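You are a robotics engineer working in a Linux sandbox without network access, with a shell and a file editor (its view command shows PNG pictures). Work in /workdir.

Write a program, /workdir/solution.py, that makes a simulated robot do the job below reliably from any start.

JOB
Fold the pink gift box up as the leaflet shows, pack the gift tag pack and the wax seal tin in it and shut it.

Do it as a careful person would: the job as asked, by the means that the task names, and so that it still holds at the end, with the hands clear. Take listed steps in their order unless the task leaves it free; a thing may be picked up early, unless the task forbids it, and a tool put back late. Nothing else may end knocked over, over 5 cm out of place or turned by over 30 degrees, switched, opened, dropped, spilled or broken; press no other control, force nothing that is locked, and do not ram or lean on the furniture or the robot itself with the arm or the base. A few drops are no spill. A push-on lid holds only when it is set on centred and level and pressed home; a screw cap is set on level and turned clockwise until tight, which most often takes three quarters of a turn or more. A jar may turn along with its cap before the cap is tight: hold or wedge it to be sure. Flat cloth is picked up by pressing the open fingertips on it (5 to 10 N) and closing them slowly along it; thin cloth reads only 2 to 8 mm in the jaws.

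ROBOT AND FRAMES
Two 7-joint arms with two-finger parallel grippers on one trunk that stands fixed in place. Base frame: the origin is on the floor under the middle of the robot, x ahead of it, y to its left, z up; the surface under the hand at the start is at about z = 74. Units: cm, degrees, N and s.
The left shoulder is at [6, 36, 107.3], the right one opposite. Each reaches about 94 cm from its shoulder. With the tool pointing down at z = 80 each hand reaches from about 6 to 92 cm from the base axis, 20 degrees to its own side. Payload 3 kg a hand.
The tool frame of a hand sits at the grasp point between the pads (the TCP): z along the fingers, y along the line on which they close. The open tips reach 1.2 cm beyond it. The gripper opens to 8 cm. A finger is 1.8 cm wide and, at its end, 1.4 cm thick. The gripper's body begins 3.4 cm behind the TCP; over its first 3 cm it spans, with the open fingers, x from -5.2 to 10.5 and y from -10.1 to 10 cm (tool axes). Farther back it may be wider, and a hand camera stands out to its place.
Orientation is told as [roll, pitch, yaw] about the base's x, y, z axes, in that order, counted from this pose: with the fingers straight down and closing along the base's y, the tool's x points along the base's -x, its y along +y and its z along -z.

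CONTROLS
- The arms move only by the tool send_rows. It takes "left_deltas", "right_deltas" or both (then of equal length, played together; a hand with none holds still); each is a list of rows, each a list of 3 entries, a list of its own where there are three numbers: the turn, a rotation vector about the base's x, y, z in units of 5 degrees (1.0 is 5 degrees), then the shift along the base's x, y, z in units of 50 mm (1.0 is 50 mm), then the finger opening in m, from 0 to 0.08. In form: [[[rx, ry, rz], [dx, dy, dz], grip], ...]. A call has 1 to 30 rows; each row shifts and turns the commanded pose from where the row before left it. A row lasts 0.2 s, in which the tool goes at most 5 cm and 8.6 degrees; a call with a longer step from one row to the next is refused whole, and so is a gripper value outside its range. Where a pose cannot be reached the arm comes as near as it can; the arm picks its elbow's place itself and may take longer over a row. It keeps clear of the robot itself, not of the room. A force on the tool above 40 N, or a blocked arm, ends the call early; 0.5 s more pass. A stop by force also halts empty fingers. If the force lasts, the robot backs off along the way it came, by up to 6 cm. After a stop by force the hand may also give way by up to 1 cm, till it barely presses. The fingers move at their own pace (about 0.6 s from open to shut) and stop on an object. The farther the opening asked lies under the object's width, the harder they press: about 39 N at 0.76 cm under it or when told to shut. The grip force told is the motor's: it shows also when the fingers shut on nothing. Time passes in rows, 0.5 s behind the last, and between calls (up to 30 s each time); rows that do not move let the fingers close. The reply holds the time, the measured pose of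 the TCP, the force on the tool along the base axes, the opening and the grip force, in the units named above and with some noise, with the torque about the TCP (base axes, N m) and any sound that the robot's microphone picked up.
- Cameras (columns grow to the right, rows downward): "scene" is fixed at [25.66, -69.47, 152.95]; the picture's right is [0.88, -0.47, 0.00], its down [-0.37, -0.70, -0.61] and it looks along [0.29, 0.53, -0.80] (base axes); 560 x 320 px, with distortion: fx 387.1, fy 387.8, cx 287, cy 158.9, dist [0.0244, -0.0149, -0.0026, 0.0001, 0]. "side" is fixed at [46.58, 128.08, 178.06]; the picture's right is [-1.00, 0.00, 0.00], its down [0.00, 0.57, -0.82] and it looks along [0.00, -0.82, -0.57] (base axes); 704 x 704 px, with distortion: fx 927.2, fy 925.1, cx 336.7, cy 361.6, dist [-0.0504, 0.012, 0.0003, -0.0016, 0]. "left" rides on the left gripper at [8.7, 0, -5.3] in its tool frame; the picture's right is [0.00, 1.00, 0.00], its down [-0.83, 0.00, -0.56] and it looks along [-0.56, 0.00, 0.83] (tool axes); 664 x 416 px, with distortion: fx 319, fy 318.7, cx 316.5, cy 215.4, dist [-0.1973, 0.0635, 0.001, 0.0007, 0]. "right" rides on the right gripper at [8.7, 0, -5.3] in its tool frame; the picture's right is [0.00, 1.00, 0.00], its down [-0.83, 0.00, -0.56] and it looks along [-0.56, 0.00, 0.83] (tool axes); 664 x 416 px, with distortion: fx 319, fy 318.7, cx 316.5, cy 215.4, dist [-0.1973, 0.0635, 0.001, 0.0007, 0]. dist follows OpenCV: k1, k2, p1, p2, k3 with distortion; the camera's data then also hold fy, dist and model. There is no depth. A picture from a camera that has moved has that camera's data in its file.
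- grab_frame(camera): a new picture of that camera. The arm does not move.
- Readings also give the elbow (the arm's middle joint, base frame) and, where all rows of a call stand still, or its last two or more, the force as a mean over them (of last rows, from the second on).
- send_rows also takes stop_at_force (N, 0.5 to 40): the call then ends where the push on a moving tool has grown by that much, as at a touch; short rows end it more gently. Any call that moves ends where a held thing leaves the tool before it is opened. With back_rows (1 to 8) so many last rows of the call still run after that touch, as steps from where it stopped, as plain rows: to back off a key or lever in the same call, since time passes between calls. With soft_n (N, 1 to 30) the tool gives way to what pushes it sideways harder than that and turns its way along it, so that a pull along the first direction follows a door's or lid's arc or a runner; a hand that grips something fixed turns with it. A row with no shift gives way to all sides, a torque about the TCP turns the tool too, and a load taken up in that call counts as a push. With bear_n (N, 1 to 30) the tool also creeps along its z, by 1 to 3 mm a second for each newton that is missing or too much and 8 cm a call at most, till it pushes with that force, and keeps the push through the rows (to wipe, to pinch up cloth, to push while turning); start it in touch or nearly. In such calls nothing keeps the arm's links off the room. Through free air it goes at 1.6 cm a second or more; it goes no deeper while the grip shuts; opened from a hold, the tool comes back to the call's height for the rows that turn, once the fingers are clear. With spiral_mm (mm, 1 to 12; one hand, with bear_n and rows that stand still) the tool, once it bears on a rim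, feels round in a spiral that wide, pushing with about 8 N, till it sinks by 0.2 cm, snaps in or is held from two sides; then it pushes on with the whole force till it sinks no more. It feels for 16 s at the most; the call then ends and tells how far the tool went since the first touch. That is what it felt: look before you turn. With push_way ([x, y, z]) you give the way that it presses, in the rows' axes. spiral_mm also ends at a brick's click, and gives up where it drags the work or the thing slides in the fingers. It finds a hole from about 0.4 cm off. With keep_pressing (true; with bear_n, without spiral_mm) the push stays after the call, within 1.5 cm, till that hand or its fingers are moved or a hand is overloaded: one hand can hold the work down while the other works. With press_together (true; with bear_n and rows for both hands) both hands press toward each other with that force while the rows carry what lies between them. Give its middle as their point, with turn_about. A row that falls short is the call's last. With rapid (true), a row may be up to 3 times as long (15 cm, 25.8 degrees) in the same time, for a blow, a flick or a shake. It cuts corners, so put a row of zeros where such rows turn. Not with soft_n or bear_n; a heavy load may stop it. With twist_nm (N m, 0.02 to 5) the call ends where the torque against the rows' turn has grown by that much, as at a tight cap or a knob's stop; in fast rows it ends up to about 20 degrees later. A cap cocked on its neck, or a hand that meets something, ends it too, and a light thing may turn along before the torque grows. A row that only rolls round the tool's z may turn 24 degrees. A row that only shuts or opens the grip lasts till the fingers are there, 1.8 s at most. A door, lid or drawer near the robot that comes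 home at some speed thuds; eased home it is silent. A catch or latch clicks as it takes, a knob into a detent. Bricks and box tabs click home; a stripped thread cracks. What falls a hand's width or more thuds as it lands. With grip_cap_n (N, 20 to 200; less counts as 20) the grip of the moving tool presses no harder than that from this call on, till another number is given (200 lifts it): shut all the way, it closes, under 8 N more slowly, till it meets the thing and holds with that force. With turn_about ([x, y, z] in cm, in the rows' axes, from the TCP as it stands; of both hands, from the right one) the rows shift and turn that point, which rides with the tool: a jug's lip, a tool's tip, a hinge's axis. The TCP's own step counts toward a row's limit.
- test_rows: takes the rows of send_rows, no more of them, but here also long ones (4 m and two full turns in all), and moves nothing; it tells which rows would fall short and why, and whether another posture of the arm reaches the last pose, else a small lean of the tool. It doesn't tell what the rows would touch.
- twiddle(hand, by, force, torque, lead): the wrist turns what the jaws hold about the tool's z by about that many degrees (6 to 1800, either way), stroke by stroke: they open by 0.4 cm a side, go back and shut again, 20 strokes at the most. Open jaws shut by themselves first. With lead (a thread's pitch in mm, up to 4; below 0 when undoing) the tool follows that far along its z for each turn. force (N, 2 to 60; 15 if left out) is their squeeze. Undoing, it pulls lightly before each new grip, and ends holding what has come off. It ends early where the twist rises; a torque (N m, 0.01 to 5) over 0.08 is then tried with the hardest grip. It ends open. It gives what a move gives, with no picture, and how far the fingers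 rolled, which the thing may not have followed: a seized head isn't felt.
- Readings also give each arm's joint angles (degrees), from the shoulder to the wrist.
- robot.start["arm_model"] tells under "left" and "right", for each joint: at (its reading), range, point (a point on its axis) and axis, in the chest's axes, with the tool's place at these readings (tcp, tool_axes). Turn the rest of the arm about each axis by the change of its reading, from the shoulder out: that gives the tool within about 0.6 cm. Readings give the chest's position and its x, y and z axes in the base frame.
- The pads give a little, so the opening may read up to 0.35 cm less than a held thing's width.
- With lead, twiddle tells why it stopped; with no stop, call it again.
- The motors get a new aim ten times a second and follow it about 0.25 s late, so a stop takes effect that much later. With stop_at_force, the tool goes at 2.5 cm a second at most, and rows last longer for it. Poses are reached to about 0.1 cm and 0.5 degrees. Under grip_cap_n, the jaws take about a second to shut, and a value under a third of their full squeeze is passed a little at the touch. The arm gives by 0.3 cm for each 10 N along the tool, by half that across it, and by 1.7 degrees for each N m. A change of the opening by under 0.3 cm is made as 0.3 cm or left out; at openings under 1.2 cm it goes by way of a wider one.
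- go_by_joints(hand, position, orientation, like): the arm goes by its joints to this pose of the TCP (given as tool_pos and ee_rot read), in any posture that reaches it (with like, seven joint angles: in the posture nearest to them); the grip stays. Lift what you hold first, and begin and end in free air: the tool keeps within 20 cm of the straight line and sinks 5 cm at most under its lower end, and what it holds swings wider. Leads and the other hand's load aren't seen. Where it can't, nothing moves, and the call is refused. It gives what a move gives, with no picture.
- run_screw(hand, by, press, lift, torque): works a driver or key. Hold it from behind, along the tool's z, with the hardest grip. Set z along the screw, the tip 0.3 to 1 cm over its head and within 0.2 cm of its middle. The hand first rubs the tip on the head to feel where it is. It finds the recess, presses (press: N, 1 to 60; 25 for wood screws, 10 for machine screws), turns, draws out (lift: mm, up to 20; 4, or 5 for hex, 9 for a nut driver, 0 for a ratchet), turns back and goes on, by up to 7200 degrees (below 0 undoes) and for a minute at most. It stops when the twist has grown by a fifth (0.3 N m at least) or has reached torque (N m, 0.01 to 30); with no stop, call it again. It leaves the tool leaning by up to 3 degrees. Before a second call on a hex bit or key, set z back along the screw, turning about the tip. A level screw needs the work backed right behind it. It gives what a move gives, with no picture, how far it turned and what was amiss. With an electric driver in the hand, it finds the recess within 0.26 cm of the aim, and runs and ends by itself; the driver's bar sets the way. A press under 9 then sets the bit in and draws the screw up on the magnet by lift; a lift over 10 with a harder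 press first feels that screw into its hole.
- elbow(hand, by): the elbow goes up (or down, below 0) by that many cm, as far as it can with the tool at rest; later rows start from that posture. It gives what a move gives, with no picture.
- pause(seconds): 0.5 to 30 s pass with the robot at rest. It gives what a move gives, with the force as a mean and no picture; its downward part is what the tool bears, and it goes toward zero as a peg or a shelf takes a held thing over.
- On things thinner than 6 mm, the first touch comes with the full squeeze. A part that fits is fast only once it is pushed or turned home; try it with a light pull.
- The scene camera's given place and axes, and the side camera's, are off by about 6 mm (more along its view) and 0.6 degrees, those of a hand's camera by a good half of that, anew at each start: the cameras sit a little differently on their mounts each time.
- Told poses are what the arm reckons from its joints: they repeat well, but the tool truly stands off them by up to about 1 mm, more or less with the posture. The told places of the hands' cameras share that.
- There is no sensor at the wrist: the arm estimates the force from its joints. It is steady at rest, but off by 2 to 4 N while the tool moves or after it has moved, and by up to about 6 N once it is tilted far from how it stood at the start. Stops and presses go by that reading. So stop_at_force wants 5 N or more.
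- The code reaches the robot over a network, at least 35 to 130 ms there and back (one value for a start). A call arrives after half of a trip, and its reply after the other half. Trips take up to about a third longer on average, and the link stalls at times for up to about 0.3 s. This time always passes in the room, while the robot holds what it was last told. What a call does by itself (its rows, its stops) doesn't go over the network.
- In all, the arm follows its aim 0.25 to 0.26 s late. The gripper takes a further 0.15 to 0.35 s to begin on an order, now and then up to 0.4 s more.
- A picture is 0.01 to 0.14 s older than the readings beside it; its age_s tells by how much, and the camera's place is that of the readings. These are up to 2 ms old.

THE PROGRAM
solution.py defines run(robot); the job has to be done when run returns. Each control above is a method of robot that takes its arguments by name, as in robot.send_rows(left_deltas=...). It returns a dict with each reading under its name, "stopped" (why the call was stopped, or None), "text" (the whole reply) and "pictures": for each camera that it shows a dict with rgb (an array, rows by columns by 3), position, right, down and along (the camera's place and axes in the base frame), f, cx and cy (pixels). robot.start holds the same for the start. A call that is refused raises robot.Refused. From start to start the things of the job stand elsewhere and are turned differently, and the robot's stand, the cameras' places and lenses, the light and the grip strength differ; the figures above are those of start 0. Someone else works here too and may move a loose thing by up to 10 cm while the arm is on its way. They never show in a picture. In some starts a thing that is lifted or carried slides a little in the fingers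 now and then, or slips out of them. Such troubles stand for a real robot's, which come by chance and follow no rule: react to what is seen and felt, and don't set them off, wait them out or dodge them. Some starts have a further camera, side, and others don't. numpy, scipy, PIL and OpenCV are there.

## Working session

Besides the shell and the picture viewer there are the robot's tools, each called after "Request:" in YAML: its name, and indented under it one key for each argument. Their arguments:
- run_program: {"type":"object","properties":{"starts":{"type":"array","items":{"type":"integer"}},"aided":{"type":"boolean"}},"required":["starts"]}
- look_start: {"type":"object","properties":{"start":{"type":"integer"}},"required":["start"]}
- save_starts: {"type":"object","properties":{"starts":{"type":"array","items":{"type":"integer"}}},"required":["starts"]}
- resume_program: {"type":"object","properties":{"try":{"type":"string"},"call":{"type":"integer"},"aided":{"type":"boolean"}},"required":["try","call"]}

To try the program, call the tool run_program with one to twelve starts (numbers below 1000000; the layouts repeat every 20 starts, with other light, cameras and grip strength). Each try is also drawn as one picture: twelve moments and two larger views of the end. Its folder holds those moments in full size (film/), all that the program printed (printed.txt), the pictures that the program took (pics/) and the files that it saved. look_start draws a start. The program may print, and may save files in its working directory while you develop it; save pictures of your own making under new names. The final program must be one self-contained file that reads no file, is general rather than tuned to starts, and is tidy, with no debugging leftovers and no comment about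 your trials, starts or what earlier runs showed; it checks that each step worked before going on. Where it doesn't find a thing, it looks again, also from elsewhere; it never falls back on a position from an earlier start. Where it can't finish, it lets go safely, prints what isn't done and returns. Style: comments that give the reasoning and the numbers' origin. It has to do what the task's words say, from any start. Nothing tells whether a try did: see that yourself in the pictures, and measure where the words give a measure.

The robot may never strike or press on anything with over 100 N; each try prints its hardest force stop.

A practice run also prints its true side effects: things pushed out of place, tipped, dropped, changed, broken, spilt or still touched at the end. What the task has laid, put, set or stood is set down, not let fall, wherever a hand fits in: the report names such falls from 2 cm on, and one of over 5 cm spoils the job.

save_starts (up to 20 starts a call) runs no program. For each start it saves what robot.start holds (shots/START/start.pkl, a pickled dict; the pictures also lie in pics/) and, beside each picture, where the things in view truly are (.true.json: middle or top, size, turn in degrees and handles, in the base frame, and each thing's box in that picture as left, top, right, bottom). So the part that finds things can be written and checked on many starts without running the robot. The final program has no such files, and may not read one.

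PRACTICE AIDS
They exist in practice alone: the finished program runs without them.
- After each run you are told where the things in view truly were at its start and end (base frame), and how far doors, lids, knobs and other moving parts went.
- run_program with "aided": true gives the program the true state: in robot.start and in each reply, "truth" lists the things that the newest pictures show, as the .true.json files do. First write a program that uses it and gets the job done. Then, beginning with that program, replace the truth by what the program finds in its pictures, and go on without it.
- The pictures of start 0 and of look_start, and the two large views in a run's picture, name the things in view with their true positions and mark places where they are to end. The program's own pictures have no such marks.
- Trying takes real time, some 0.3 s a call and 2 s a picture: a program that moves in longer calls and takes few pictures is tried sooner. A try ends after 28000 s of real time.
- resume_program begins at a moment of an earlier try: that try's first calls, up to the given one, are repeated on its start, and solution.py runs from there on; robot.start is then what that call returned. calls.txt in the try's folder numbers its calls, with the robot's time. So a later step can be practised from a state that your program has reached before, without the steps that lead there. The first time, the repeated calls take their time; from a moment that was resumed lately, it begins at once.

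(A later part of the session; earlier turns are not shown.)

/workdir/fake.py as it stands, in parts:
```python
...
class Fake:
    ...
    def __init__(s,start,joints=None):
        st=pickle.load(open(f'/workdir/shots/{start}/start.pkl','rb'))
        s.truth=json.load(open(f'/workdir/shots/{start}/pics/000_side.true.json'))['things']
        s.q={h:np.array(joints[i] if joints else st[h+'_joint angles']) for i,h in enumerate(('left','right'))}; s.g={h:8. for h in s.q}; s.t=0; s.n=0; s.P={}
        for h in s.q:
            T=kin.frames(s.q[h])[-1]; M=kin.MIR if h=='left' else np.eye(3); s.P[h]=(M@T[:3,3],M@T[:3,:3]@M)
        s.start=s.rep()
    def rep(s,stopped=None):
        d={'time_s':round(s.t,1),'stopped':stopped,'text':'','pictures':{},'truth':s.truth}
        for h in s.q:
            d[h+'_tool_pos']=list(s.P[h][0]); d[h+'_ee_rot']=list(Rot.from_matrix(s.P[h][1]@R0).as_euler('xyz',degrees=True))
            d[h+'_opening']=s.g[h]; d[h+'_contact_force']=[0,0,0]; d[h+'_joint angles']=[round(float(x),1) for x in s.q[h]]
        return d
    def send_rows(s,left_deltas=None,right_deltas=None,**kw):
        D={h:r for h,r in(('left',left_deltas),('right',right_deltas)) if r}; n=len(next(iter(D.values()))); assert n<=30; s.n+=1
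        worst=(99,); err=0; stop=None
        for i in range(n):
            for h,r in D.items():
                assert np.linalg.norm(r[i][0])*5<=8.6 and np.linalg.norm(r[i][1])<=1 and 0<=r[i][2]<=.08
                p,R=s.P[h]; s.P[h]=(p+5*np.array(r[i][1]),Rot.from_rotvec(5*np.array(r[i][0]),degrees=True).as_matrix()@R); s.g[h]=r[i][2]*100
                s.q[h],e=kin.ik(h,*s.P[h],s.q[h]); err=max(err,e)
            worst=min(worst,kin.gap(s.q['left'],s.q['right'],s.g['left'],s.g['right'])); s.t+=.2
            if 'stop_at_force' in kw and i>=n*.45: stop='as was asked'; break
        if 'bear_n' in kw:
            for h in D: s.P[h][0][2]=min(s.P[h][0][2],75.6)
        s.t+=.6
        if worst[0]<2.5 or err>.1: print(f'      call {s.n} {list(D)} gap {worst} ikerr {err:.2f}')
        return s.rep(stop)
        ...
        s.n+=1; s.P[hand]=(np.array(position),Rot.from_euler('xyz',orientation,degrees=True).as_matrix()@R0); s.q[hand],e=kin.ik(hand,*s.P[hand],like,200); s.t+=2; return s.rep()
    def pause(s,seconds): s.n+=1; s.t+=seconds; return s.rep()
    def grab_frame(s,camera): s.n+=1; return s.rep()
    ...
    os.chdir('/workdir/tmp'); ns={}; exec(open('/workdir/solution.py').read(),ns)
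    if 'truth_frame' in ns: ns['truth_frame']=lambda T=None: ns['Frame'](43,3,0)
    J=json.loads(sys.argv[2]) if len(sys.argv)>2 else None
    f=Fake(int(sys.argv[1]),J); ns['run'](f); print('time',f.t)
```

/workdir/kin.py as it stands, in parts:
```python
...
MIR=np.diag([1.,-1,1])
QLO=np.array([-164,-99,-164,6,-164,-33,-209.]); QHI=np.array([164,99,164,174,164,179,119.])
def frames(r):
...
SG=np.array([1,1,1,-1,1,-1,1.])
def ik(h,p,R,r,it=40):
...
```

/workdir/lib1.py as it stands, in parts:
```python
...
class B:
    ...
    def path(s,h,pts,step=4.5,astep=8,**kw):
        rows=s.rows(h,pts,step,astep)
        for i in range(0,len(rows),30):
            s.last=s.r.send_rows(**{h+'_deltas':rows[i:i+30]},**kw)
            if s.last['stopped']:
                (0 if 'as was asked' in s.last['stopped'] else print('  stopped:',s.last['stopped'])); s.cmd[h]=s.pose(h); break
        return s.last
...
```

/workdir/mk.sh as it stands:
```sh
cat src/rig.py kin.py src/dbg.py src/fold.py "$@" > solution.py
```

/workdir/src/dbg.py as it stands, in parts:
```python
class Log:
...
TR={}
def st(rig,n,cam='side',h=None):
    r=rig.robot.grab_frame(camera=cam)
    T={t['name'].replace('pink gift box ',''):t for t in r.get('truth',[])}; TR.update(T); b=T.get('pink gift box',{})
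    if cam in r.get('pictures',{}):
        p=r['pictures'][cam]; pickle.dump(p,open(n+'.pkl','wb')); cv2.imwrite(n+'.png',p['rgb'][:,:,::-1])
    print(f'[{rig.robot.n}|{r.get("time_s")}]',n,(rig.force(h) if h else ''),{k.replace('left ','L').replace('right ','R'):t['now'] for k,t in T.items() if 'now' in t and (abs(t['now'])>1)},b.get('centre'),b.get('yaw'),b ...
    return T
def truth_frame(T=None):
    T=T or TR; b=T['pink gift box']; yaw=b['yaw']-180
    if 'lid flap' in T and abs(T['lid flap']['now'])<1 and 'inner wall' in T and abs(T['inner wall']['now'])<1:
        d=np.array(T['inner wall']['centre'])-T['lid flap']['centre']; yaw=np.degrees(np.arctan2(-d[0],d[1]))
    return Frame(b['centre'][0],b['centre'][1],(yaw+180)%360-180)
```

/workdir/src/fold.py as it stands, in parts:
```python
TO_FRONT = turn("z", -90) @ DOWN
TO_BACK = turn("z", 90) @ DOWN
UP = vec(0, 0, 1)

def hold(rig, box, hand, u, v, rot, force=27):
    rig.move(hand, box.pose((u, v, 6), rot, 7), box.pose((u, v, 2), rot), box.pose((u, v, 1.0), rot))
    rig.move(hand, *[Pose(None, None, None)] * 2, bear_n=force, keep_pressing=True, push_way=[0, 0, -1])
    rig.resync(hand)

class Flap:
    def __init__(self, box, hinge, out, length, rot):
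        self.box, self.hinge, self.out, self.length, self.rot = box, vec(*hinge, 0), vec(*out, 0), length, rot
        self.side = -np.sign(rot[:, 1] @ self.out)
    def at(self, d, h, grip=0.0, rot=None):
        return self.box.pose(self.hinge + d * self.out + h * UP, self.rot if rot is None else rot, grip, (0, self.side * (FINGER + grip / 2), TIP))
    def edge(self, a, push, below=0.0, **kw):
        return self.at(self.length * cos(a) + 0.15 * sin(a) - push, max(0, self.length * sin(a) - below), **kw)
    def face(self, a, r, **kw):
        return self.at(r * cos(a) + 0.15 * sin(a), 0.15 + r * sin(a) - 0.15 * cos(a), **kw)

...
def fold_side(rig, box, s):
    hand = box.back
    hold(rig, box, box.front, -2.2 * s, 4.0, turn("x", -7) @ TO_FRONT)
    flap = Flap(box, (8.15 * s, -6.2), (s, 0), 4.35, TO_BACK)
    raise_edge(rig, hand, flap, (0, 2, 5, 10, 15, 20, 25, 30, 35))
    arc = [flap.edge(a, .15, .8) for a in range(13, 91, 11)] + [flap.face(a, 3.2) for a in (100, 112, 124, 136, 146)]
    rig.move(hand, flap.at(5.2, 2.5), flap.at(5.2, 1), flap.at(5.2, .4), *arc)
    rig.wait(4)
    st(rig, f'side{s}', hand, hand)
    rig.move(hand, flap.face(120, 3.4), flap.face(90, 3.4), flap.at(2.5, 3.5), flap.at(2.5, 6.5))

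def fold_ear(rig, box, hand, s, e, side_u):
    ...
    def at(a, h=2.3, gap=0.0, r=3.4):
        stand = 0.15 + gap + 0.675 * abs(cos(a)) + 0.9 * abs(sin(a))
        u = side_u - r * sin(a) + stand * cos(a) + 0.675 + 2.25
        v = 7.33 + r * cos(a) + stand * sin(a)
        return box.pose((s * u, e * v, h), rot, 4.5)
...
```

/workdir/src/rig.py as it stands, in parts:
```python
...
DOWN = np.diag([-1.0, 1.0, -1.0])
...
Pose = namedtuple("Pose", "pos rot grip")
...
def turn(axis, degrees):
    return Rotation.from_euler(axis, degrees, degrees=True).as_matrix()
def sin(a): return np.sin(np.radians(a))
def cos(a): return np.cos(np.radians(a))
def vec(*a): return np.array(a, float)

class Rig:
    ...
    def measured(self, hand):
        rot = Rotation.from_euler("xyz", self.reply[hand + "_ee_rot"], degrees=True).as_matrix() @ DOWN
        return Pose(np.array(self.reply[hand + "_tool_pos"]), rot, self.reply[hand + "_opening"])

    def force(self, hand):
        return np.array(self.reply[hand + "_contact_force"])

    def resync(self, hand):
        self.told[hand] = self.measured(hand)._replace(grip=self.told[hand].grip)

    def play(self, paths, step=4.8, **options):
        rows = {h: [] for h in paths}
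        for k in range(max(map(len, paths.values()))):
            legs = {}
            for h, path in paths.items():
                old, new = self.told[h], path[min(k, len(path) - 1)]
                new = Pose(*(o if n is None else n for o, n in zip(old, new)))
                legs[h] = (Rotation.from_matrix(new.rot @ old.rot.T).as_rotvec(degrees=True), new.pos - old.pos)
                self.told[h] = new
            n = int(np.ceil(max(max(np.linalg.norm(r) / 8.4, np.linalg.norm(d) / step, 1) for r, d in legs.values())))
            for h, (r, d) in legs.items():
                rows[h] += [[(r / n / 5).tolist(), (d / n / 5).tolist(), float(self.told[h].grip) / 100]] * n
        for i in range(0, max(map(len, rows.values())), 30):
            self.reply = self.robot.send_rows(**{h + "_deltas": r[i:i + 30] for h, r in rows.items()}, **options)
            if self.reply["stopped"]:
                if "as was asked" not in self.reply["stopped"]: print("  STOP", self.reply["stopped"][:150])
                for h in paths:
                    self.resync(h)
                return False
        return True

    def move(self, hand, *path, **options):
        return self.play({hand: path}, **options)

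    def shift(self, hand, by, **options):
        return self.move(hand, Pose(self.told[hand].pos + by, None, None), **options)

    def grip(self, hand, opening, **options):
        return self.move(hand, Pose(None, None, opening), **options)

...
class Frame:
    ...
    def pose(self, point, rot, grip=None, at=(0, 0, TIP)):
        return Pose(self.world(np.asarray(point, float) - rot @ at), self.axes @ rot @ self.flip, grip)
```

```bash
cd /workdir && cat > tmp/sw.py <<'EOF'
import sys,re,json; sys.path.insert(0,'/workdir')
from kin import *
np.set_printoptions(precision=1,suppress=True)
def sw(q):
    F=frames(q); S=F[1][:3,3]; E=F[3][:3,3]; W=F[4][:3,3]; a=(W-S)/np.linalg.norm(W-S); up=np.array([0,0,1.])-a*a[2]; up/=np.linalg.norm(up)
    e=E-S; return np.degrees(np.arctan2(e@np.cross(a,up),e@up))
for f in sys.argv[1:]:
  prev=None
  for l in open(f):
    m=re.findall(r'\[[^\]]*\]',l); ql,qr=json.loads(m[0]),json.loads(m[1])
    print(l.split()[0],round(sw(ql)),round(sw(qr)),end=' | ')
  print()
EOF
python tmp/sw.py runs/017*/joints.txt runs/016*/joints.txt; sed -n 19,23p runs/016*/calls.txt; python - <<'EOF'
import sys; sys.path.insert(0,'/workdir')
from kin import *
for q in ([25.3, 16.7, 10.4, 133.9, -6.3, 30.1, -47.7],[25.4, 18.4, 10.1, 133.8, -6.8, 28.4, -47.3],[25.7, 20.5, 9.6, 133.6, -7.6, 26.6, -46.7],[28.0, 37.8, 12.1, 120.0, -5.9, 18.5, -46.3],[21.0, 28.1, 10.6, 118.9, -8.8, 33.7, -52.3]): print(frames(q)[-1][:3,3])
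EOF
```

```text
2 0 4 | 3 0 41 | 4 35 41 | 5 36 42 | 6 35 42 | 7 35 42 | 8 35 42 | 9 35 40 | 11 35 39 | 13 35 40 | 15 35 38 | 
2 -1 -1 | 3 -1 -1 | 5 1 -1 | 6 1 -1 | 7 0 -1 | 8 0 -1 | 9 0 -1 | 10 0 -1 | 11 0 -1 | 12 -2 -1 | 13 -2 -1 | 14 -2 -1 | 15 -2 4 | 16 -2 4 | 17 -2 4 | 18 -2 5 | 20 3 5 | 21 3 5 | 22 3 5 | 23 3 5 | 24 3 5 | 25 3 5 | 26 3 5 | 27 3 5 | 28 3 4 | 29 3 4 | 31 3 5 | 32 3 5 | 33 3 1 | 34 8 1 | 35 7 1 | 36 7 1 | 37 7 0 | 38 7 1 | 39 7 1 | 40 7 3 | 41 8 4 | 42 8 4 | 44 8 3 | 45 5 6 | 47 5 9 | 48 5 9 | 49 5 9 | 50 5 9 | 51 5 9 | 53 5 9 | 54 4 9 | 55 4 9 | 56 4 9 | 57 4 9 | 59 4 9 | 60 3 9 | 
19 31.5 s grab_frame
20 33.8 s send_rows
21 34.6 s send_rows
22 35.6 s send_rows
23 37.4 s send_rows
[47.70935078 -5.4696592  85.24179998]
[47.76888349 -5.49060292 84.0381    ]
[47.75228348 -5.55038117 82.53859766]
[49.71620296  3.09953838 75.60490722]
[55.95629283 -5.03801064 83.25134029]
```

```bash
cd /workdir && cat >> kin.py <<'EOF'
def swivel(q,F=None):
    F=F or frames(q); S=F[1][:3,3]; E=F[3][:3,3]; W=F[4][:3,3]; a=(W-S)/np.linalg.norm(W-S); up=np.array([0,0,1.])-a*a[2]; up/=np.linalg.norm(up)
    e=E-S; return np.degrees(np.arctan2(e@np.cross(a,up),e@up))
def iks(h,p,R,r,sw,it=40):
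    p=np.array(p,float)
    if h=='left': p=MIR@p; R=MIR@R@MIR
    r=np.array(r,float)
    for _ in range(it):
        F=frames(r); T=F[-1]; s0=swivel(r,F)
        e=np.r_[p-T[:3,3],20*Rot.from_matrix(R@T[:3,:3].T).as_rotvec(),.02*(sw-s0)]
        if np.linalg.norm(e)<.02: break
        J=np.array([np.r_[np.cross(f[:3,2],T[:3,3]-f[:3,3]),20*f[:3,2]]*s for f,s in zip(F,SG)]).T
        J=np.vstack([J,[.02*(swivel(r+.1*np.eye(7)[i])-s0)/np.radians(.1) if i<4 else 0 for i in range(7)]])
        e*=min(1,6/np.linalg.norm(e))
        r=np.clip(r+np.degrees(J.T@np.linalg.solve(J@J.T+.05*np.eye(7),e)),QLO,QHI)
    return r,np.linalg.norm(e[:6])
EOF
python - <<'EOF'
s=open('/workdir/fake.py').read()
s=s.replace("kin.ik(h,*s.P[h],s.q[h]);","kin.iks(h,*s.P[h],s.q[h],s.sw[h]);")
s=s.replace("        s.start=s.rep()","        s.sw={h:kin.swivel(s.q[h]) for h in s.q}; s.start=s.rep()")
s=s.replace("    def pause(","""    def elbow(s,hand,by):
        s.n+=1; z=kin.frames(s.q[hand])[3][2,3]+by
        while kin.frames(s.q[hand])[3][2,3]>z and s.sw[hand]<80:
            s.sw[hand]+=2; s.q[hand],e=kin.iks(hand,*s.P[hand],s.q[hand],s.sw[hand])
        print('swivel',hand,s.sw[hand]); s.t+=2; return s.rep()
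    def pause(""")
s=s.replace("    if 'truth_frame' in ns: ns['truth_frame']=lambda T=None: ns['Frame'](43,3,0)\n","    ns['FAKE']=True\n")
open('/workdir/fake.py','w').write(s)
s=open('/workdir/src/dbg.py').read()
s=s.replace("TR={}","TR={}; FAKE=False").replace("def truth_frame(T=None):\n","def truth_frame(T=None,fake=(43,3,0)):\n    if FAKE: return Frame(*fake)\n")
s=s.replace("{r.get(\"time_s\")}","{rig.reply[\"time_s\"]}")
open('/workdir/src/dbg.py','w').write(s)
s=open('/workdir/src/rig.py').read()
s=s.replace("""                return False
        return True
""","""                return False
        for h in paths:
            e = np.linalg.norm(self.measured(h).pos - self.told[h].pos)
            if e > 1 and "bear_n" not in options: print("  SHORT", self.robot.n, h, round(e, 1), [l for l in self.reply["text"].split("\\n") if not l.startswith(("left_", "right_", "time", "chest"))])
        return True
""")
open('/workdir/src/rig.py','w').write(s)
s=open('/workdir/src/fold.py').read()
a=s.index("def hold"); z=s.index("class Flap")
s=s[:a]+'''def hold(rig, box, hand, u, v, rot, force=27):
    rig.move(hand, box.pose((u, v, 6), rot, 7), box.pose((u, v, 2.2), rot), box.pose((u, v, 1.2), rot), box.pose((u, v, 0.8), rot))
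    rig.move(hand, *[Pose(None, None, None)] * 5, bear_n=force, keep_pressing=True, push_way=[0, 0, -1])
    rig.resync(hand)
    print('hold', rig.force(hand))

'''+s[z:]
s=s.replace("    rig.move(hand, flap.face(120, 3.4), flap.face(90, 3.4), flap.at(2.5, 3.5), flap.at(2.5, 6.5))","    rig.move(hand, flap.face(120, 3.4), flap.face(90, 3.4), flap.at(2.0, 3.3), flap.at(2.0, 6))")
open('/workdir/src/fold.py','w').write(s)
EOF
cat > src/e1.py <<'EOF'
def park(rig, name, width, to):
    t=TR[name]; p=vec(*t['centre'][:2],75.5); yaw=(t['yaw']+90+135)%180-135 if 'pack' in name else -45
    R=turn('z',yaw)@DOWN
    rig.move('left',Pose(p+8*UP,R,7.5),Pose(p+1.2*UP,R,None),Pose(p,R,None))
    rig.grip('left',0,grip_cap_n=25)
    q=vec(*to,75.5); R2=turn('z',-45)@DOWN if 'tin' in name else DOWN
    rig.move('left',Pose(p+6*UP,R,None),Pose(q+6*UP,R2,None),Pose(q+1.2*UP,None,None),Pose(q+.05*UP,None,None))
    rig.grip('left',7.5); rig.shift('left',8*UP)
def run(robot):
    rig=Rig(Log(robot)); st(rig,'s0')
    rig.play({'left':[Pose(vec(48,20,90),turn('z',-45)@DOWN,None)],'right':[Pose(vec(48,-20,90),TO_BACK,0)]})
    rig.reply=rig.robot.elbow(hand='right',by=-5); rig.reply=rig.robot.elbow(hand='left',by=-5)
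    park(rig,'gift tag pack',5.2,(44,40)); park(rig,'wax seal tin',4.8,(55,38))
    b=truth_frame(fake=(47.8,-7.8,0)); box=Frame(43,3,0)
    rig.play({'left':[b.pose((2,10,10),TO_FRONT,7)],'right':[b.pose((-14,-8,8),TO_BACK)]})
    fold_side(rig,b,-1)
    rig.play({'left':[b.pose((2,5,6),TO_FRONT),b.pose((2,25,10),TO_FRONT)],'right':[b.pose((-8.7,-5,6),TO_BACK,3.5)]})
    rig.move('right',b.pose((-8.7,-5,2.2),TO_BACK)); rig.grip('right',0,grip_cap_n=40)
    rig.move('right',box.pose((-8.15,-5,2.2),TO_BACK),step=2); rig.grip('right',3.5)
    rig.move('right',box.pose((-8.15,-5,6.5),TO_BACK),box.pose((14,-8,6.5),TO_BACK,0))
    st(rig,'s2'); box=truth_frame()
    fold_side(rig,box,1)
    rig.play({'left':[box.pose((0,4,6.5),TO_FRONT),box.pose((12,11,6.5),TO_FRONT,4.5)],'right':[box.pose((10,-9,6.5),TO_BACK),box.pose((0,-5,6.5),TO_BACK,7)]})
    st(rig,'s3'); box=truth_frame()
    hold(rig,box,'right',0,-4.5,turn('x',7)@TO_BACK)
    fold_ear(rig,box,'left',1,1,8.85)
    fold_ear(rig,box,'left',-1,1,8.85)
    st(rig,'s4')
EOF
sh mk.sh src/e1.py && python fake.py 4
```

```text
[1|0] s0  {} [47.8, -7.8, 74.1] -180.0 
swivel right 33.20191970553007
swivel left 33.98485516601431
hold [0 0 0]
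edge off -0.02 h -0.21
[25|45.6] side-1 [0 0 0] {} [47.8, -7.8, 74.1] -180.0 
      call 27 ['left', 'right'] gap (2.1, (8, 6), (8, 14)) ikerr 0.00
[33|55.0] s2  {} [47.8, -7.8, 74.1] -180.0 
hold [0 0 0]
edge off -0.02 h -0.21
[43|74.6] side1 [0 0 0] {} [47.8, -7.8, 74.1] -180.0 
[46|77.6] s3  {} [47.8, -7.8, 74.1] -180.0 
hold [0 0 0]
      call 49 ['left'] gap (1.6, (8, 6), (8, 14)) ikerr 0.02
      call 50 ['left'] gap (1.6, (8, 6), (8, 14)) ikerr 0.01
[52|86.8] ear11 [0 0 0] {} [47.8, -7.8, 74.1] -180.0 
      call 53 ['left'] gap (1.6, (8, 6), (8, 14)) ikerr 0.01
      call 54 ['left'] gap (2.0, (8, 6), (8, 14)) ikerr 0.01
      call 55 ['left'] gap (1.6, (8, 0), (8, 14)) ikerr 0.02
      call 56 ['left'] gap (1.6, (8, 0), (8, 14)) ikerr 0.01
[58|96.2] ear-11 [0 0 0] {} [47.8, -7.8, 74.1] -180.0 
      call 59 ['left'] gap (1.6, (8, 0), (8, 14)) ikerr 0.01
      call 60 ['left'] gap (2.0, (8, 0), (8, 14)) ikerr 0.01
[61|98.6] s4  {} [47.8, -7.8, 74.1] -180.0 
time 98.6000000000004
```

Request:
run_program:
  starts: [4]
  aided: true

```text
start 4: the program ran to its end; ended at 116 s after 61 calls; force stops 1, the hardest at 40 N; side effects: gift box is still touched; picture: runs/018_start4/film.png
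truly, at the start (base frame, cm): pink gift box middle [47.8, -7.8, 74.1], turned -180.0 degrees; gift tag pack middle [37.2, 15.1, 74.8], turned -24.0 degrees; pink gift box inside top [47.8, -8.0, 74.3], turned -180.0 degrees; wax seal tin middle [51.5, 15.2, 74.8], turned -75.0 degrees; pink gift box back wall middle [47.8, -17.6, 74.1], turned to -0.0 degrees (shut 90.0, open 0.0); pink gift box lid middle [47.9, -26.9, 74.1], turned to 0.0 degrees (shut 90.0, open 0.0); pink gift box left back ear middle [58.1, -17.5, 74.1], turned to 0.0 degrees (shut 90.0, open 0.0); pink gift box left lid wing middle [57.2, -27.1, 74.1], turned to 0.0 degrees (shut 90.0, open 0.0); pink gift box right back ear middle [37.5, -17.6, 74.1], turned to 0.0 degrees (shut 90.0, open 0.0); pink gift box right lid wing middle [38.6, -27.3, 74.1], turned to 0.0 degrees (shut 90.0, open 0.0); pink gift box lid flap middle [48.0, -35.8, 74.1], turned to 0.0 degrees (shut 90.0, open 0.0); pink gift box left side middle [58.1, -7.7, 74.1], turned to 0.0 degrees (shut 90.0, open 0.0); pink gift box right side middle [37.4, -7.9, 74.1], turned to 0.0 degrees (shut 90.0, open 0.0); pink gift box front wall middle [47.7, 2.0, 74.1], turned to -0.0 degrees (shut 90.0, open 0.0); pink gift box left front ear middle [58.0, 2.3, 74.1], turned to -0.0 degrees (shut 90.0, open 0.0); pink gift box wall top middle [47.7, 4.5, 74.1], turned to -0.0 degrees (shut 90.0, open 0.0)
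truly, at the end (base frame, cm): pink gift box middle [40.6, -0.1, 74.1], turned -161.0 degrees; gift tag pack middle [44.0, 40.0, 74.8], turned 90.0 degrees; pink gift box inside top [40.7, -0.2, 74.3], turned -161.0 degrees; wax seal tin middle [55.0, 38.0, 74.8], turned -75.0 degrees; pink gift box left side middle [48.8, 2.7, 76.3], turned to 78.0 degrees (shut 90.0, open 0.0); pink gift box back wall middle [43.8, -9.4, 74.1], turned to 0.0 degrees (shut 90.0, open 0.0); pink gift box right front ear middle [29.2, 6.7, 76.2], turned to -0.6 degrees (shut 90.0, open 0.0); pink gift box wall top middle [36.7, 11.6, 74.2], turned to -0.0 degrees (shut 90.0, open 0.0); pink gift box inner wall middle [35.9, 13.9, 74.2], turned to -0.0 degrees (shut 90.0, open 0.0); pink gift box front wall middle [37.5, 9.3, 74.2], turned to 0.1 degrees (shut 90.0, open 0.0); pink gift box left back ear middle [51.9, -6.5, 76.2], turned to -1.2 degrees (shut 90.0, open 0.0); pink gift box right side middle [32.5, -2.8, 76.3], turned to 77.7 degrees (shut 90.0, open 0.0); pink gift box right back ear middle [35.6, -12.1, 76.2], turned to -0.6 degrees (shut 90.0, open 0.0); pink gift box left front ear middle [45.5, 12.2, 76.3], turned to 1.2 degrees (shut 90.0, open 0.0); pink gift box lid middle [46.7, -18.2, 74.1], turned to -0.0 degrees (shut 90.0, open 0.0); pink gift box left lid wing middle [55.7, -15.5, 74.2], turned to 0.0 degrees (shut 90.0, open 0.0)
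truly, parts that move: pink gift box back wall turns from 90 (shut) to 0 (open) degrees: -0 at the start, -0.1 to 0.2 on the way, 0 at the end; pink gift box lid turns from 90 (shut) to 0 (open) degrees: 0 at the start, -0.1 to 0.1 on the way, -0 at the end; pink gift box left back ear turns from 90 (shut) to 0 (open) degrees: 0 at the start, -2.6 to 0.1 on the way, -1.2 at the end; pink gift box left lid wing turns from 90 (shut) to 0 (open) degrees: 0 at the start, 0 to 0 on the way, 0 at the end; pink gift box right back ear turns from 90 (shut) to 0 (open) degrees: 0 at the start, -6.3 to 0 on the way, -0.6 at the end; pink gift box right lid wing turns from 90 (shut) to 0 (open) degrees: 0 at the start, 0 to 0.1 on the way, 0.1 at the end; pink gift box lid flap turns from 90 (shut) to 0 (open) degrees: 0 at the start, 0 to 0 on the way, 0 at the end; pink gift box left side turns from 90 (shut) to 0 (open) degrees: 0 at the start, 0 to 135.6 on the way, 78 at the end
[1|0.0] s0  {} [47.8, -7.8, 74.1] -180.0 
hold [-3.9  6.6 26.5]
edge off 0.02 h 0.06
[25|54.0] side-1 [-3.1 -0.6  7.6] {'Rback ear': -6.3, 'Rside': 137.4, 'Rfront ear': -6.3} [48.0, -7.9, 74.1] -179.0 
  SHORT 27 left 1.2 ["left joints allow a turn about the tool's z of: [190.0, -170.0]", "right joints allow a turn about the tool's z of: [220.0, -200.0]"]
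[33|64.4] s2  {'Rside': 79.1} [43.0, 2.9, 74.2] 180.0 
hold [-1.2  4.3 27. ]
edge off -0.49 h 0.05
[43|87.2] side1 [2.  3.6 5. ] {'Lback ear': -2.6, 'Lside': 135.6, 'Rside': 77.8, 'Lfront ear': -2.6} [42.9, 2.7, 74.1] 179.0 
[46|90.4] s3  {'Lfront ear': -1.2, 'Lside': 78.0, 'Lback ear': -1.2, 'Rside': 77.8} [42.9, 2.8, 74.1] 179.0 
hold [-2.3 -7.3 26.7]
  STOP stopped in row 4 (left hand): the force on the tool passed its limit at 40 N (the readings are from after the stop); the commanded pose is now the mea
[52|99.1] ear11 [ 1.2 -0.8 -1.2] {'Lside': 73.7, 'Lback ear': -1.2, 'Rside': 77.8} [42.9, 2.8, 74.1] 179.0 
[58|112.6] ear-11 [-0.8 -1.5 -0.9] {'Lside': 78.0, 'Rside': 77.7, 'Lback ear': -1.2, 'Lfront ear': 1.2} [40.6, -0.1, 74.1] -161.0 
[61|115.6] s4  {'Lside': 78.0, 'Lback ear': -1.2, 'Rside': 77.7, 'Lfront ear': 1.2} [40.6, -0.1, 74.1] -161.0
```

```bash
cd /workdir; cat > jl.py <<'EOF'
import sys,re,json; sys.path.insert(0,'/workdir')
from kin import *
import glob
np.set_printoptions(precision=1,suppress=True)
f=glob.glob(f'/workdir/runs/{sys.argv[1]}*/joints.txt')[0]; a,b=int(sys.argv[2]),int(sys.argv[3])
for l in open(f):
    n=int(l.split()[0])
    if not a<=n<=b: continue
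    m=re.findall(r'\[[^\]]*\]',l); ql,qr=json.loads(m[0]),json.loads(m[1])
    print(n,l.split()[2],'L',MIR@frames(ql)[-1][:3,3],round(swivel(ql)),m[2],'R',frames(qr)[-1][:3,3],round(swivel(qr)),m[3],re.findall(r'\] \((.*)\) F',l)[0],l.split('op')[-1].strip())
EOF
python jl.py 018 26 60
```

```text
26 55.6 L [50.3 -3.7 75.6] 46 [-0.5, 3.5, 27.3] R [ 36.3 -14.   81.2] 23 [0.9, 0.7, -2.8] 5.4, (8, 13), (8, 14) 7.0 0.0
27 57.6 L [49.8 17.2 84.1] 37 [0.2, -0.3, -1.4] R [ 39.2 -12.8  81.2] 26 [-1.0, -0.7, 0.3] 20.5, (8, 14), (8, 15) 7.0 3.5
28 58.4 L [49.8 17.2 84.1] 37 [0.2, -0.4, -1.3] R [ 39.1 -12.8  77.4] 27 [-0.7, -0.3, -0.7] 20.8, (8, 14), (8, 15) 7.0 3.5
29 59.6 L [49.8 17.2 84.1] 37 [0.1, -0.5, -1.1] R [ 39.2 -12.8  77.4] 27 [-1.1, -0.5, -1.4] 20.9, (8, 14), (8, 15) 7.0 0.25
30 61.4 L [49.8 17.2 84.1] 37 [0.2, -0.5, -0.5] R [34.9 -2.  77.4] 31 [-0.3, -1.3, -1.4] 12.6, (8, 14), (7, 2) 7.0 0.25
31 62.6 L [49.8 17.2 84.1] 37 [0.2, -0.4, -0.8] R [34.8 -2.  77.4] 31 [-0.1, -1.6, -1.2] 12.6, (8, 14), (7, 2) 7.0 3.47
32 64.4 L [49.7 17.2 84.1] 37 [0.7, -0.4, -1.4] R [57.  -4.9 81.7] 38 [0.7, -0.3, -0.2] 11.9, (8, 14), (8, 15) 7.0 0.0
34 66.5 L [40.4  6.8 75.6] 37 [0.3, 5.8, 21.1] R [57.  -5.  81.6] 37 [0.2, 0.3, 0.1] 8.2, (8, 15), (8, 6) 6.97 0.0
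35 68.1 L [40.4  6.8 75.5] 37 [-1.2, 4.3, 27.0] R [57.1 -5.1 81.7] 37 [0.2, 0.4, 0.1] 8.3, (8, 15), (8, 6) 6.97 0.0
36 69.5 L [40.4  6.8 75.6] 37 [-0.3, 6.5, 28.2] R [58.1 -1.9 75.7] 40 [0.9, -0.2, 2.0] 6.0, (8, 0), (8, 6) 6.97 0.0
37 71.4 L [40.4  6.8 75.6] 37 [0.0, 6.1, 27.6] R [58.  -1.9 75.2] 40 [2.0, -0.3, 2.1] 6.0, (8, 0), (8, 6) 6.97 0.0
38 72.2 L [40.4  6.8 75.6] 37 [-0.5, 6.3, 27.5] R [58.  -1.9 75.2] 40 [1.9, -0.1, 2.3] 6.0, (8, 0), (8, 6) 6.97 0.0
39 76.4 L [40.5  6.8 75.6] 37 [-1.0, 4.2, 27.3] R [56.8 -2.1 75.3] 39 [3.6, -1.6, -0.8] 5.7, (8, 0), (8, 14) 6.97 0.0
40 78.8 L [40.4  6.8 75.5] 37 [-2.0, 3.7, 27.3] R [55.9 -2.3 77.7] 38 [10.6, -2.6, -3.6] 5.4, (8, 15), (8, 6) 6.97 0.0
41 82.6 L [40.3  6.6 75.6] 37 [-2.2, 2.3, 27.2] R [50.1 -2.5 77.6] 36 [2.3, 3.9, 5.6] 2.4, (8, 0), (8, 14) 6.97 0.0
42 87.2 L [40.3  6.6 75.6] 37 [-2.1, 2.2, 27.2] R [50.1 -2.5 77.6] 36 [2.0, 3.6, 5.0] 2.4, (8, 0), (8, 14) 6.97 0.0
44 88.8 L [40.4  6.7 75.5] 37 [-2.4, 1.9, 26.8] R [54.5 -2.2 81.2] 38 [0.4, -1.6, -1.1] 4.8, (8, 7), (8, 14) 6.97 0.0
45 90.4 L [54.  15.1 80.9] 38 [0.4, -1.9, -2.4] R [43.5 -2.1 81.7] 33 [-0.2, -1.6, -0.6] 8.4, (8, 6), (8, 14) 4.54 7.03
47 92.0 L [54.  15.  80.9] 38 [0.3, -0.8, -2.2] R [43.3 -1.8 76. ] 35 [0.5, -0.5, -0.4] 9.2, (8, 14), (8, 7) 4.54 7.03
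48 93.6 L [54.  15.  80.9] 38 [0.5, -1.3, -2.2] R [43.4 -1.7 75.5] 35 [-2.3, -7.3, 26.7] 9.2, (8, 14), (8, 7) 4.54 7.0
49 94.9 L [56.2 14.8 77.4] 40 [1.2, 0.9, 0.6] R [43.3 -1.8 75.6] 35 [0.4, -0.7, 1.8] 9.1, (8, 14), (8, 0) 4.51 7.03
50 96.5 L [56.1 14.9 77.3] 39 [1.2, -0.8, -1.5] R [43.3 -1.8 75.6] 35 [0.4, -0.8, 1.5] 9.2, (8, 6), (8, 14) 0.62 7.03
51 99.1 L [56.1 14.9 77.3] 39 [1.2, -0.8, -1.2] R [43.3 -1.8 75.6] 35 [0.6, -1.0, 1.2] 9.2, (8, 6), (8, 14) 0.62 7.03
53 100.5 L [56.2 14.8 77.4] 39 [1.3, -0.4, -0.8] R [43.3 -1.8 75.6] 35 [0.3, -1.0, 1.3] 9.2, (8, 6), (8, 14) 4.54 7.03
54 102.3 L [50.7 12.9 81.8] 36 [1.4, -0.1, -2.3] R [43.3 -1.8 75.6] 35 [0.9, 0.6, -0.5] 7.1, (8, 14), (8, 7) 4.54 7.03
55 107.3 L [34.2  6.6 77.5] 18 [-0.7, -1.7, -1.0] R [43.3 -1.8 75.6] 35 [-0.1, 0.1, 1.4] 1.6, (8, 0), (8, 15) 4.54 7.03
56 110.0 L [34.2  6.6 77.5] 18 [-0.7, -1.7, -0.9] R [43.3 -1.8 75.6] 35 [0.4, -0.2, 1.3] 1.6, (8, 0), (8, 15) 0.7 7.03
57 112.6 L [34.2  6.6 77.5] 18 [-0.8, -1.5, -0.9] R [43.3 -1.8 75.6] 35 [0.5, -0.3, 1.4] 1.6, (8, 0), (8, 15) 0.7 7.03
59 114.0 L [34.2  6.6 77.5] 18 [-0.6, -1.8, -1.2] R [43.3 -1.8 75.6] 35 [0.5, -0.1, 1.2] 1.6, (8, 0), (8, 15) 4.51 7.03
60 115.6 L [33.1 11.4 81.7] 11 [0.3, -0.1, -1.5] R [43.3 -1.8 75.6] 35 [0.6, 0.4, 1.2] 7.1, (8, 14), (8, 13) 4.51 7.03
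```

View /workdir/runs/018_start4/film.png

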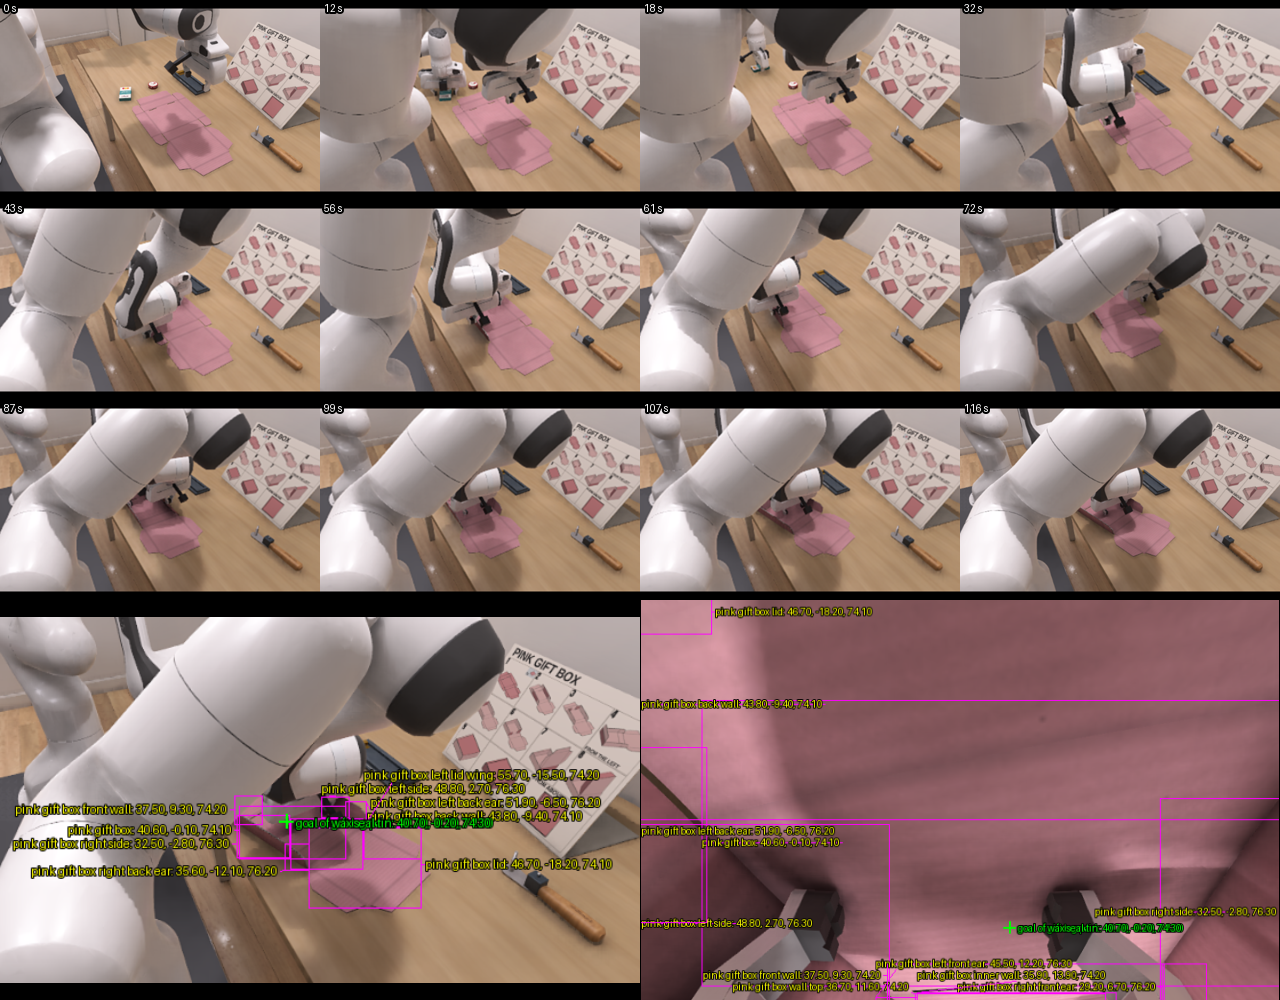

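```bash
cd /workdir && python - <<'EOF'
s=open('/workdir/src/dbg.py').read()
a=s.index("def truth_frame")
s=s[:a]+'''PIV={'back wall':(0,-7.65),'front wall':(0,7.65),'left side':(8.15,0),'right side':(-8.15,0)}
def truth_frame(T=None,fake=(43,3,0)):
    if FAKE: return Frame(*fake)
    T=T or LAST; b=T['pink gift box']; yaw=b['yaw']-180
    ax=[np.degrees(np.arctan2(*(np.array(T[k]['axis'][:2])[::-1]))) for k in T if 'axis' in T[k] and abs(T[k]['axis'][2])<.02]
    d=[(a-yaw+45)%90-45 for a in ax]; d=[x for x in d if abs(x)<1.2]
    if d: yaw+=np.mean(d)/2
    return Frame(b['centre'][0],b['centre'][1],(yaw+180)%360-180)
'''
s=s.replace("TR.update(T);","TR.update(T); LAST.clear(); LAST.update(T);").replace("TR={};","TR={}; LAST={};")
open('/workdir/src/dbg.py','w').write(s)
EOF
cat > src/e1.py <<'EOF'
def run(robot):
    rig=Rig(Log(robot))
    st(rig,'s2'); box=truth_frame()
    fold_side(rig,box,1)
    rig.play({'left':[box.pose((0,4,6.5),TO_FRONT),box.pose((12,11,6.5),TO_FRONT,4.5)],'right':[box.pose((10,-9,6.5),TO_BACK),box.pose((0,-5,6.5),TO_BACK,7)]})
    st(rig,'s3'); box=truth_frame()
    hold(rig,box,'right',0,-4.5,turn('x',7)@TO_BACK)
    fold_ear(rig,box,'left',1,1,8.75)
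    fold_ear(rig,box,'left',-1,1,8.75)
    st(rig,'s4')
EOF
sh mk.sh src/e1.py
```

```text
(no output)
```

Request:
resume_program:
  try: "018_start4"
  call: 32
  aided: true

```text
start 4: the program ran to its end; ended at 118 s after 29 calls; force stops 1, the hardest at 47 N; side effects: none; picture: runs/019_start4/film.png
truly, at the start (base frame, cm): pink gift box middle [47.8, -7.8, 74.1], turned -180.0 degrees; gift tag pack middle [37.2, 15.1, 74.8], turned -24.0 degrees; pink gift box inside top [47.8, -8.0, 74.3], turned -180.0 degrees; wax seal tin middle [51.5, 15.2, 74.8], turned -75.0 degrees; pink gift box back wall middle [47.8, -17.6, 74.1], turned to -0.0 degrees (shut 90.0, open 0.0); pink gift box lid middle [47.9, -26.9, 74.1], turned to 0.0 degrees (shut 90.0, open 0.0); pink gift box left back ear middle [58.1, -17.5, 74.1], turned to 0.0 degrees (shut 90.0, open 0.0); pink gift box left lid wing middle [57.2, -27.1, 74.1], turned to 0.0 degrees (shut 90.0, open 0.0); pink gift box right back ear middle [37.5, -17.6, 74.1], turned to 0.0 degrees (shut 90.0, open 0.0); pink gift box right lid wing middle [38.6, -27.3, 74.1], turned to 0.0 degrees (shut 90.0, open 0.0); pink gift box lid flap middle [48.0, -35.8, 74.1], turned to 0.0 degrees (shut 90.0, open 0.0); pink gift box left side middle [58.1, -7.7, 74.1], turned to 0.0 degrees (shut 90.0, open 0.0); pink gift box right side middle [37.4, -7.9, 74.1], turned to 0.0 degrees (shut 90.0, open 0.0); pink gift box front wall middle [47.7, 2.0, 74.1], turned to -0.0 degrees (shut 90.0, open 0.0); pink gift box left front ear middle [58.0, 2.3, 74.1], turned to -0.0 degrees (shut 90.0, open 0.0); pink gift box wall top middle [47.7, 4.5, 74.1], turned to -0.0 degrees (shut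 90.0, open 0.0)
truly, at the end (base frame, cm): pink gift box middle [40.0, -1.2, 74.2], turned -171.0 degrees; gift tag pack middle [44.0, 40.0, 74.8], turned 90.0 degrees; pink gift box inside top [40.0, -1.3, 74.3], turned -171.0 degrees; wax seal tin middle [55.0, 38.0, 74.8], turned -75.0 degrees; pink gift box left side middle [48.4, 0.2, 76.3], turned to 78.6 degrees (shut 90.0, open 0.0); pink gift box inner wall middle [37.6, 13.4, 74.2], turned to 1.0 degrees (shut 90.0, open 0.0); pink gift box wall top middle [38.0, 11.0, 74.2], turned to 0.9 degrees (shut 90.0, open 0.0); pink gift box right front ear middle [29.9, 7.4, 76.3], turned to -0.6 degrees (shut 90.0, open 0.0); pink gift box back wall middle [41.5, -10.9, 74.2], turned to -0.0 degrees (shut 90.0, open 0.0); pink gift box front wall middle [38.4, 8.5, 74.2], turned to 0.0 degrees (shut 90.0, open 0.0); pink gift box left back ear middle [50.0, -9.4, 76.2], turned to -1.3 degrees (shut 90.0, open 0.0); pink gift box right side middle [31.5, -2.5, 76.3], turned to 78.7 degrees (shut 90.0, open 0.0); pink gift box left front ear middle [46.5, 10.0, 76.3], turned to 6.7 degrees (shut 90.0, open 0.0); pink gift box right back ear middle [33.1, -12.2, 76.2], turned to -0.6 degrees (shut 90.0, open 0.0); pink gift box lid middle [43.0, -20.0, 74.1], turned to 0.0 degrees (shut 90.0, open 0.0); pink gift box left lid wing middle [52.3, -18.8, 74.2], turned to 0.1 degrees (shut 90.0, open 0.0)
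truly, parts that move: pink gift box back wall turns from 90 (shut) to 0 (open) degrees: -0 at the start, -0.1 to 0.2 on the way, -0 at the end; pink gift box lid turns from 90 (shut) to 0 (open) degrees: 0 at the start, -0.1 to 0.1 on the way, 0 at the end; pink gift box left back ear turns from 90 (shut) to 0 (open) degrees: 0 at the start, -5.5 to 0.1 on the way, -1.3 at the end; pink gift box left lid wing turns from 90 (shut) to 0 (open) degrees: 0 at the start, 0 to 0.1 on the way, 0.1 at the end; pink gift box right back ear turns from 90 (shut) to 0 (open) degrees: 0 at the start, -6.3 to 0 on the way, -0.6 at the end; pink gift box right lid wing turns from 90 (shut) to 0 (open) degrees: 0 at the start, 0 to 0.1 on the way, 0.1 at the end; pink gift box lid flap turns from 90 (shut) to 0 (open) degrees: 0 at the start, 0 to 0 on the way, 0 at the end; pink gift box left side turns from 90 (shut) to 0 (open) degrees: 0 at the start, 0 to 137 on the way, 78.6 at the end
[1|64.4] s2  {'Rside': 79.1} [43.0, 2.9, 74.2] 180.0 
hold [-0.9  4.9 26.1]
edge off -0.06 h 0.03
[11|86.0] side1 [ 4.6 -0.8  6.5] {'Lback ear': -5.5, 'Lside': 137.0, 'Rside': 79.0, 'Lfront ear': -5.5} [43.0, 2.8, 74.1] 179.0 
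[14|89.1] s3  {'Lside': 78.7, 'Rside': 79.0} [43.0, 2.8, 74.1] 179.0 
hold [-2.6 -5.3 26.1]
  STOP stopped in row 11 (left hand): the force on the tool passed its limit at 47 N (the readings are from after the stop); the commanded pose is now the me
[20|100.2] ear11 [ 0.6  0.7 -1.3] {'Lfront ear': 6.6, 'Lside': 78.8, 'Lback ear': -1.3, 'Rside': 78.8} [40.9, 0.6, 74.2] -173.0 
[26|114.2] ear-11 [-0.6  0.1 -1.2] {'Lside': 78.6, 'Lback ear': -1.3, 'Rside': 78.7, 'Lfront ear': 6.7} [40.0, -1.2, 74.2] -171.0 
[29|117.4] s4  {'Lside': 78.6, 'Lback ear': -1.3, 'Rside': 78.7, 'Lfront ear': 6.7} [40.0, -1.2, 74.2] -171.0
```

```bash
cd /workdir; python jl.py 019 13 24; ls runs/019*/film; python -c "
import cv2,numpy as np
cv2.imwrite('tmp/o.png',np.hstack([cv2.imread('runs/019_start4/ear11.png'),cv2.resize(cv2.imread('runs/019_start4/s3.png')[150:500,150:500],(416,416))]))"
```

```text
13 89.1 L [55.  14.  80.8] 39 [0.2, 0.0, -0.9] R [43.  -2.1 81.7] 33 [2.0, -0.3, 0.2] 8.2, (8, 6), (8, 14) 4.54 7.03
15 90.7 L [55.  14.  80.8] 39 [0.9, -0.1, -1.6] R [42.9 -1.7 76. ] 34 [-0.5, -1.6, 0.7] 9.0, (8, 6), (8, 15) 4.54 7.03
16 92.3 L [54.9 14.  80.8] 39 [1.0, -0.2, -1.9] R [43.  -1.7 75.6] 34 [-2.6, -5.3, 26.1] 9.0, (8, 6), (8, 15) 4.54 7.03
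17 95.0 L [52.2 12.5 76.8] 38 [1.0, 0.3, -1.0] R [42.7 -2.3 75.6] 33 [-1.5, -1.7, 1.0] 6.9, (8, 14), (8, 0) 4.51 7.03
18 97.6 L [52.2 12.6 76.8] 38 [0.4, 0.6, -1.3] R [42.8 -2.3 75.6] 33 [-0.8, -0.5, 0.8] 7.0, (8, 14), (8, 0) 0.7 7.03
19 100.2 L [52.2 12.6 76.8] 38 [0.6, 0.7, -1.3] R [42.8 -2.3 75.6] 33 [-0.9, -0.6, 0.6] 7.0, (8, 14), (8, 0) 0.7 7.03
21 101.6 L [52.2 12.6 76.8] 38 [0.8, 0.4, -0.8] R [42.8 -2.3 75.6] 33 [-0.7, -0.7, 0.9] 7.0, (8, 14), (8, 0) 4.48 7.03
22 103.5 L [51.9 12.1 81.7] 37 [0.9, -0.2, -0.7] R [42.7 -2.3 75.6] 33 [0.3, -0.9, -1.8] 7.3, (8, 14), (8, 7) 4.48 7.03
23 108.7 L [34.7  7.6 77.5] 17 [-0.5, 0.1, -1.3] R [42.7 -2.3 75.7] 33 [0.4, -0.9, -0.9] 2.1, (8, 0), (8, 15) 4.48 7.03
24 111.6 L [34.8  7.6 77.5] 17 [-0.5, 0.0, -1.4] R [42.7 -2.3 75.7] 33 [0.2, -0.8, -0.8] 2.1, (8, 0), (8, 15) 0.62 7.03
00_0s.png
01_12s.png
02_18s.png
03_32s.png
04_43s.png
05_56s.png
06_61s.png
07_72s.png
08_86s.png
09_98s.png
10_104s.png
11_118s.png
```

View /workdir/tmp/o.png

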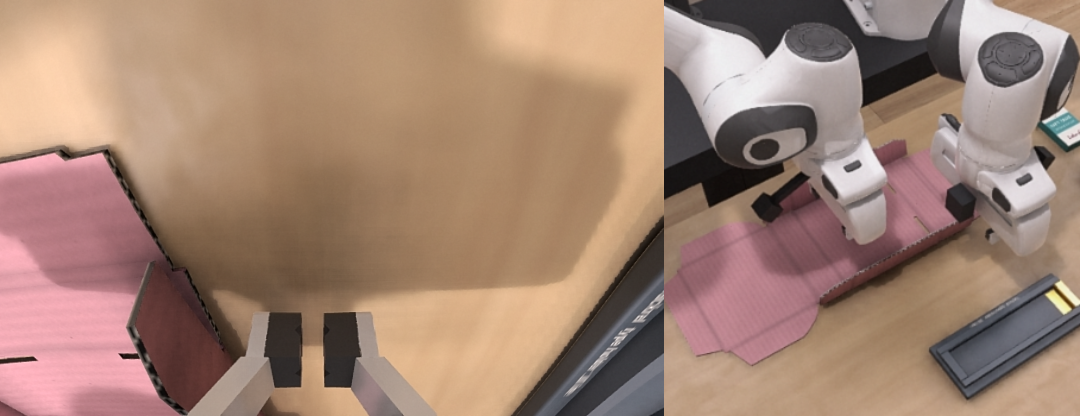

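```bash
cd /workdir && cat > src/e1.py <<'EOF'
def run(robot):
    rig=Rig(Log(robot))
    st(rig,'s3'); box=truth_frame(); s=e=1; rot=TO_FRONT; side_u=8.75; hand='left'
    def at(a, h=2.3, gap=0.0, r=3.4):
        stand = 0.15 + gap + 0.675 * abs(cos(a)) + 0.9 * abs(sin(a))
        u = side_u - r * sin(a) + stand * cos(a) + 0.675 + 2.25
        v = 7.33 + r * cos(a) + stand * sin(a)
        return box.pose((s * u, e * v, h), rot, 4.5)
    rig.move(hand, at(0, 6.5, 1.5), at(0, 2.3, 1.5))
    for a in range(0,151,15):
        ok=rig.move(hand,at(a)); st(rig,f'a{a}',hand,hand)
        if not ok: break
EOF
sh mk.sh src/e1.py
```

```text
(no output)
```

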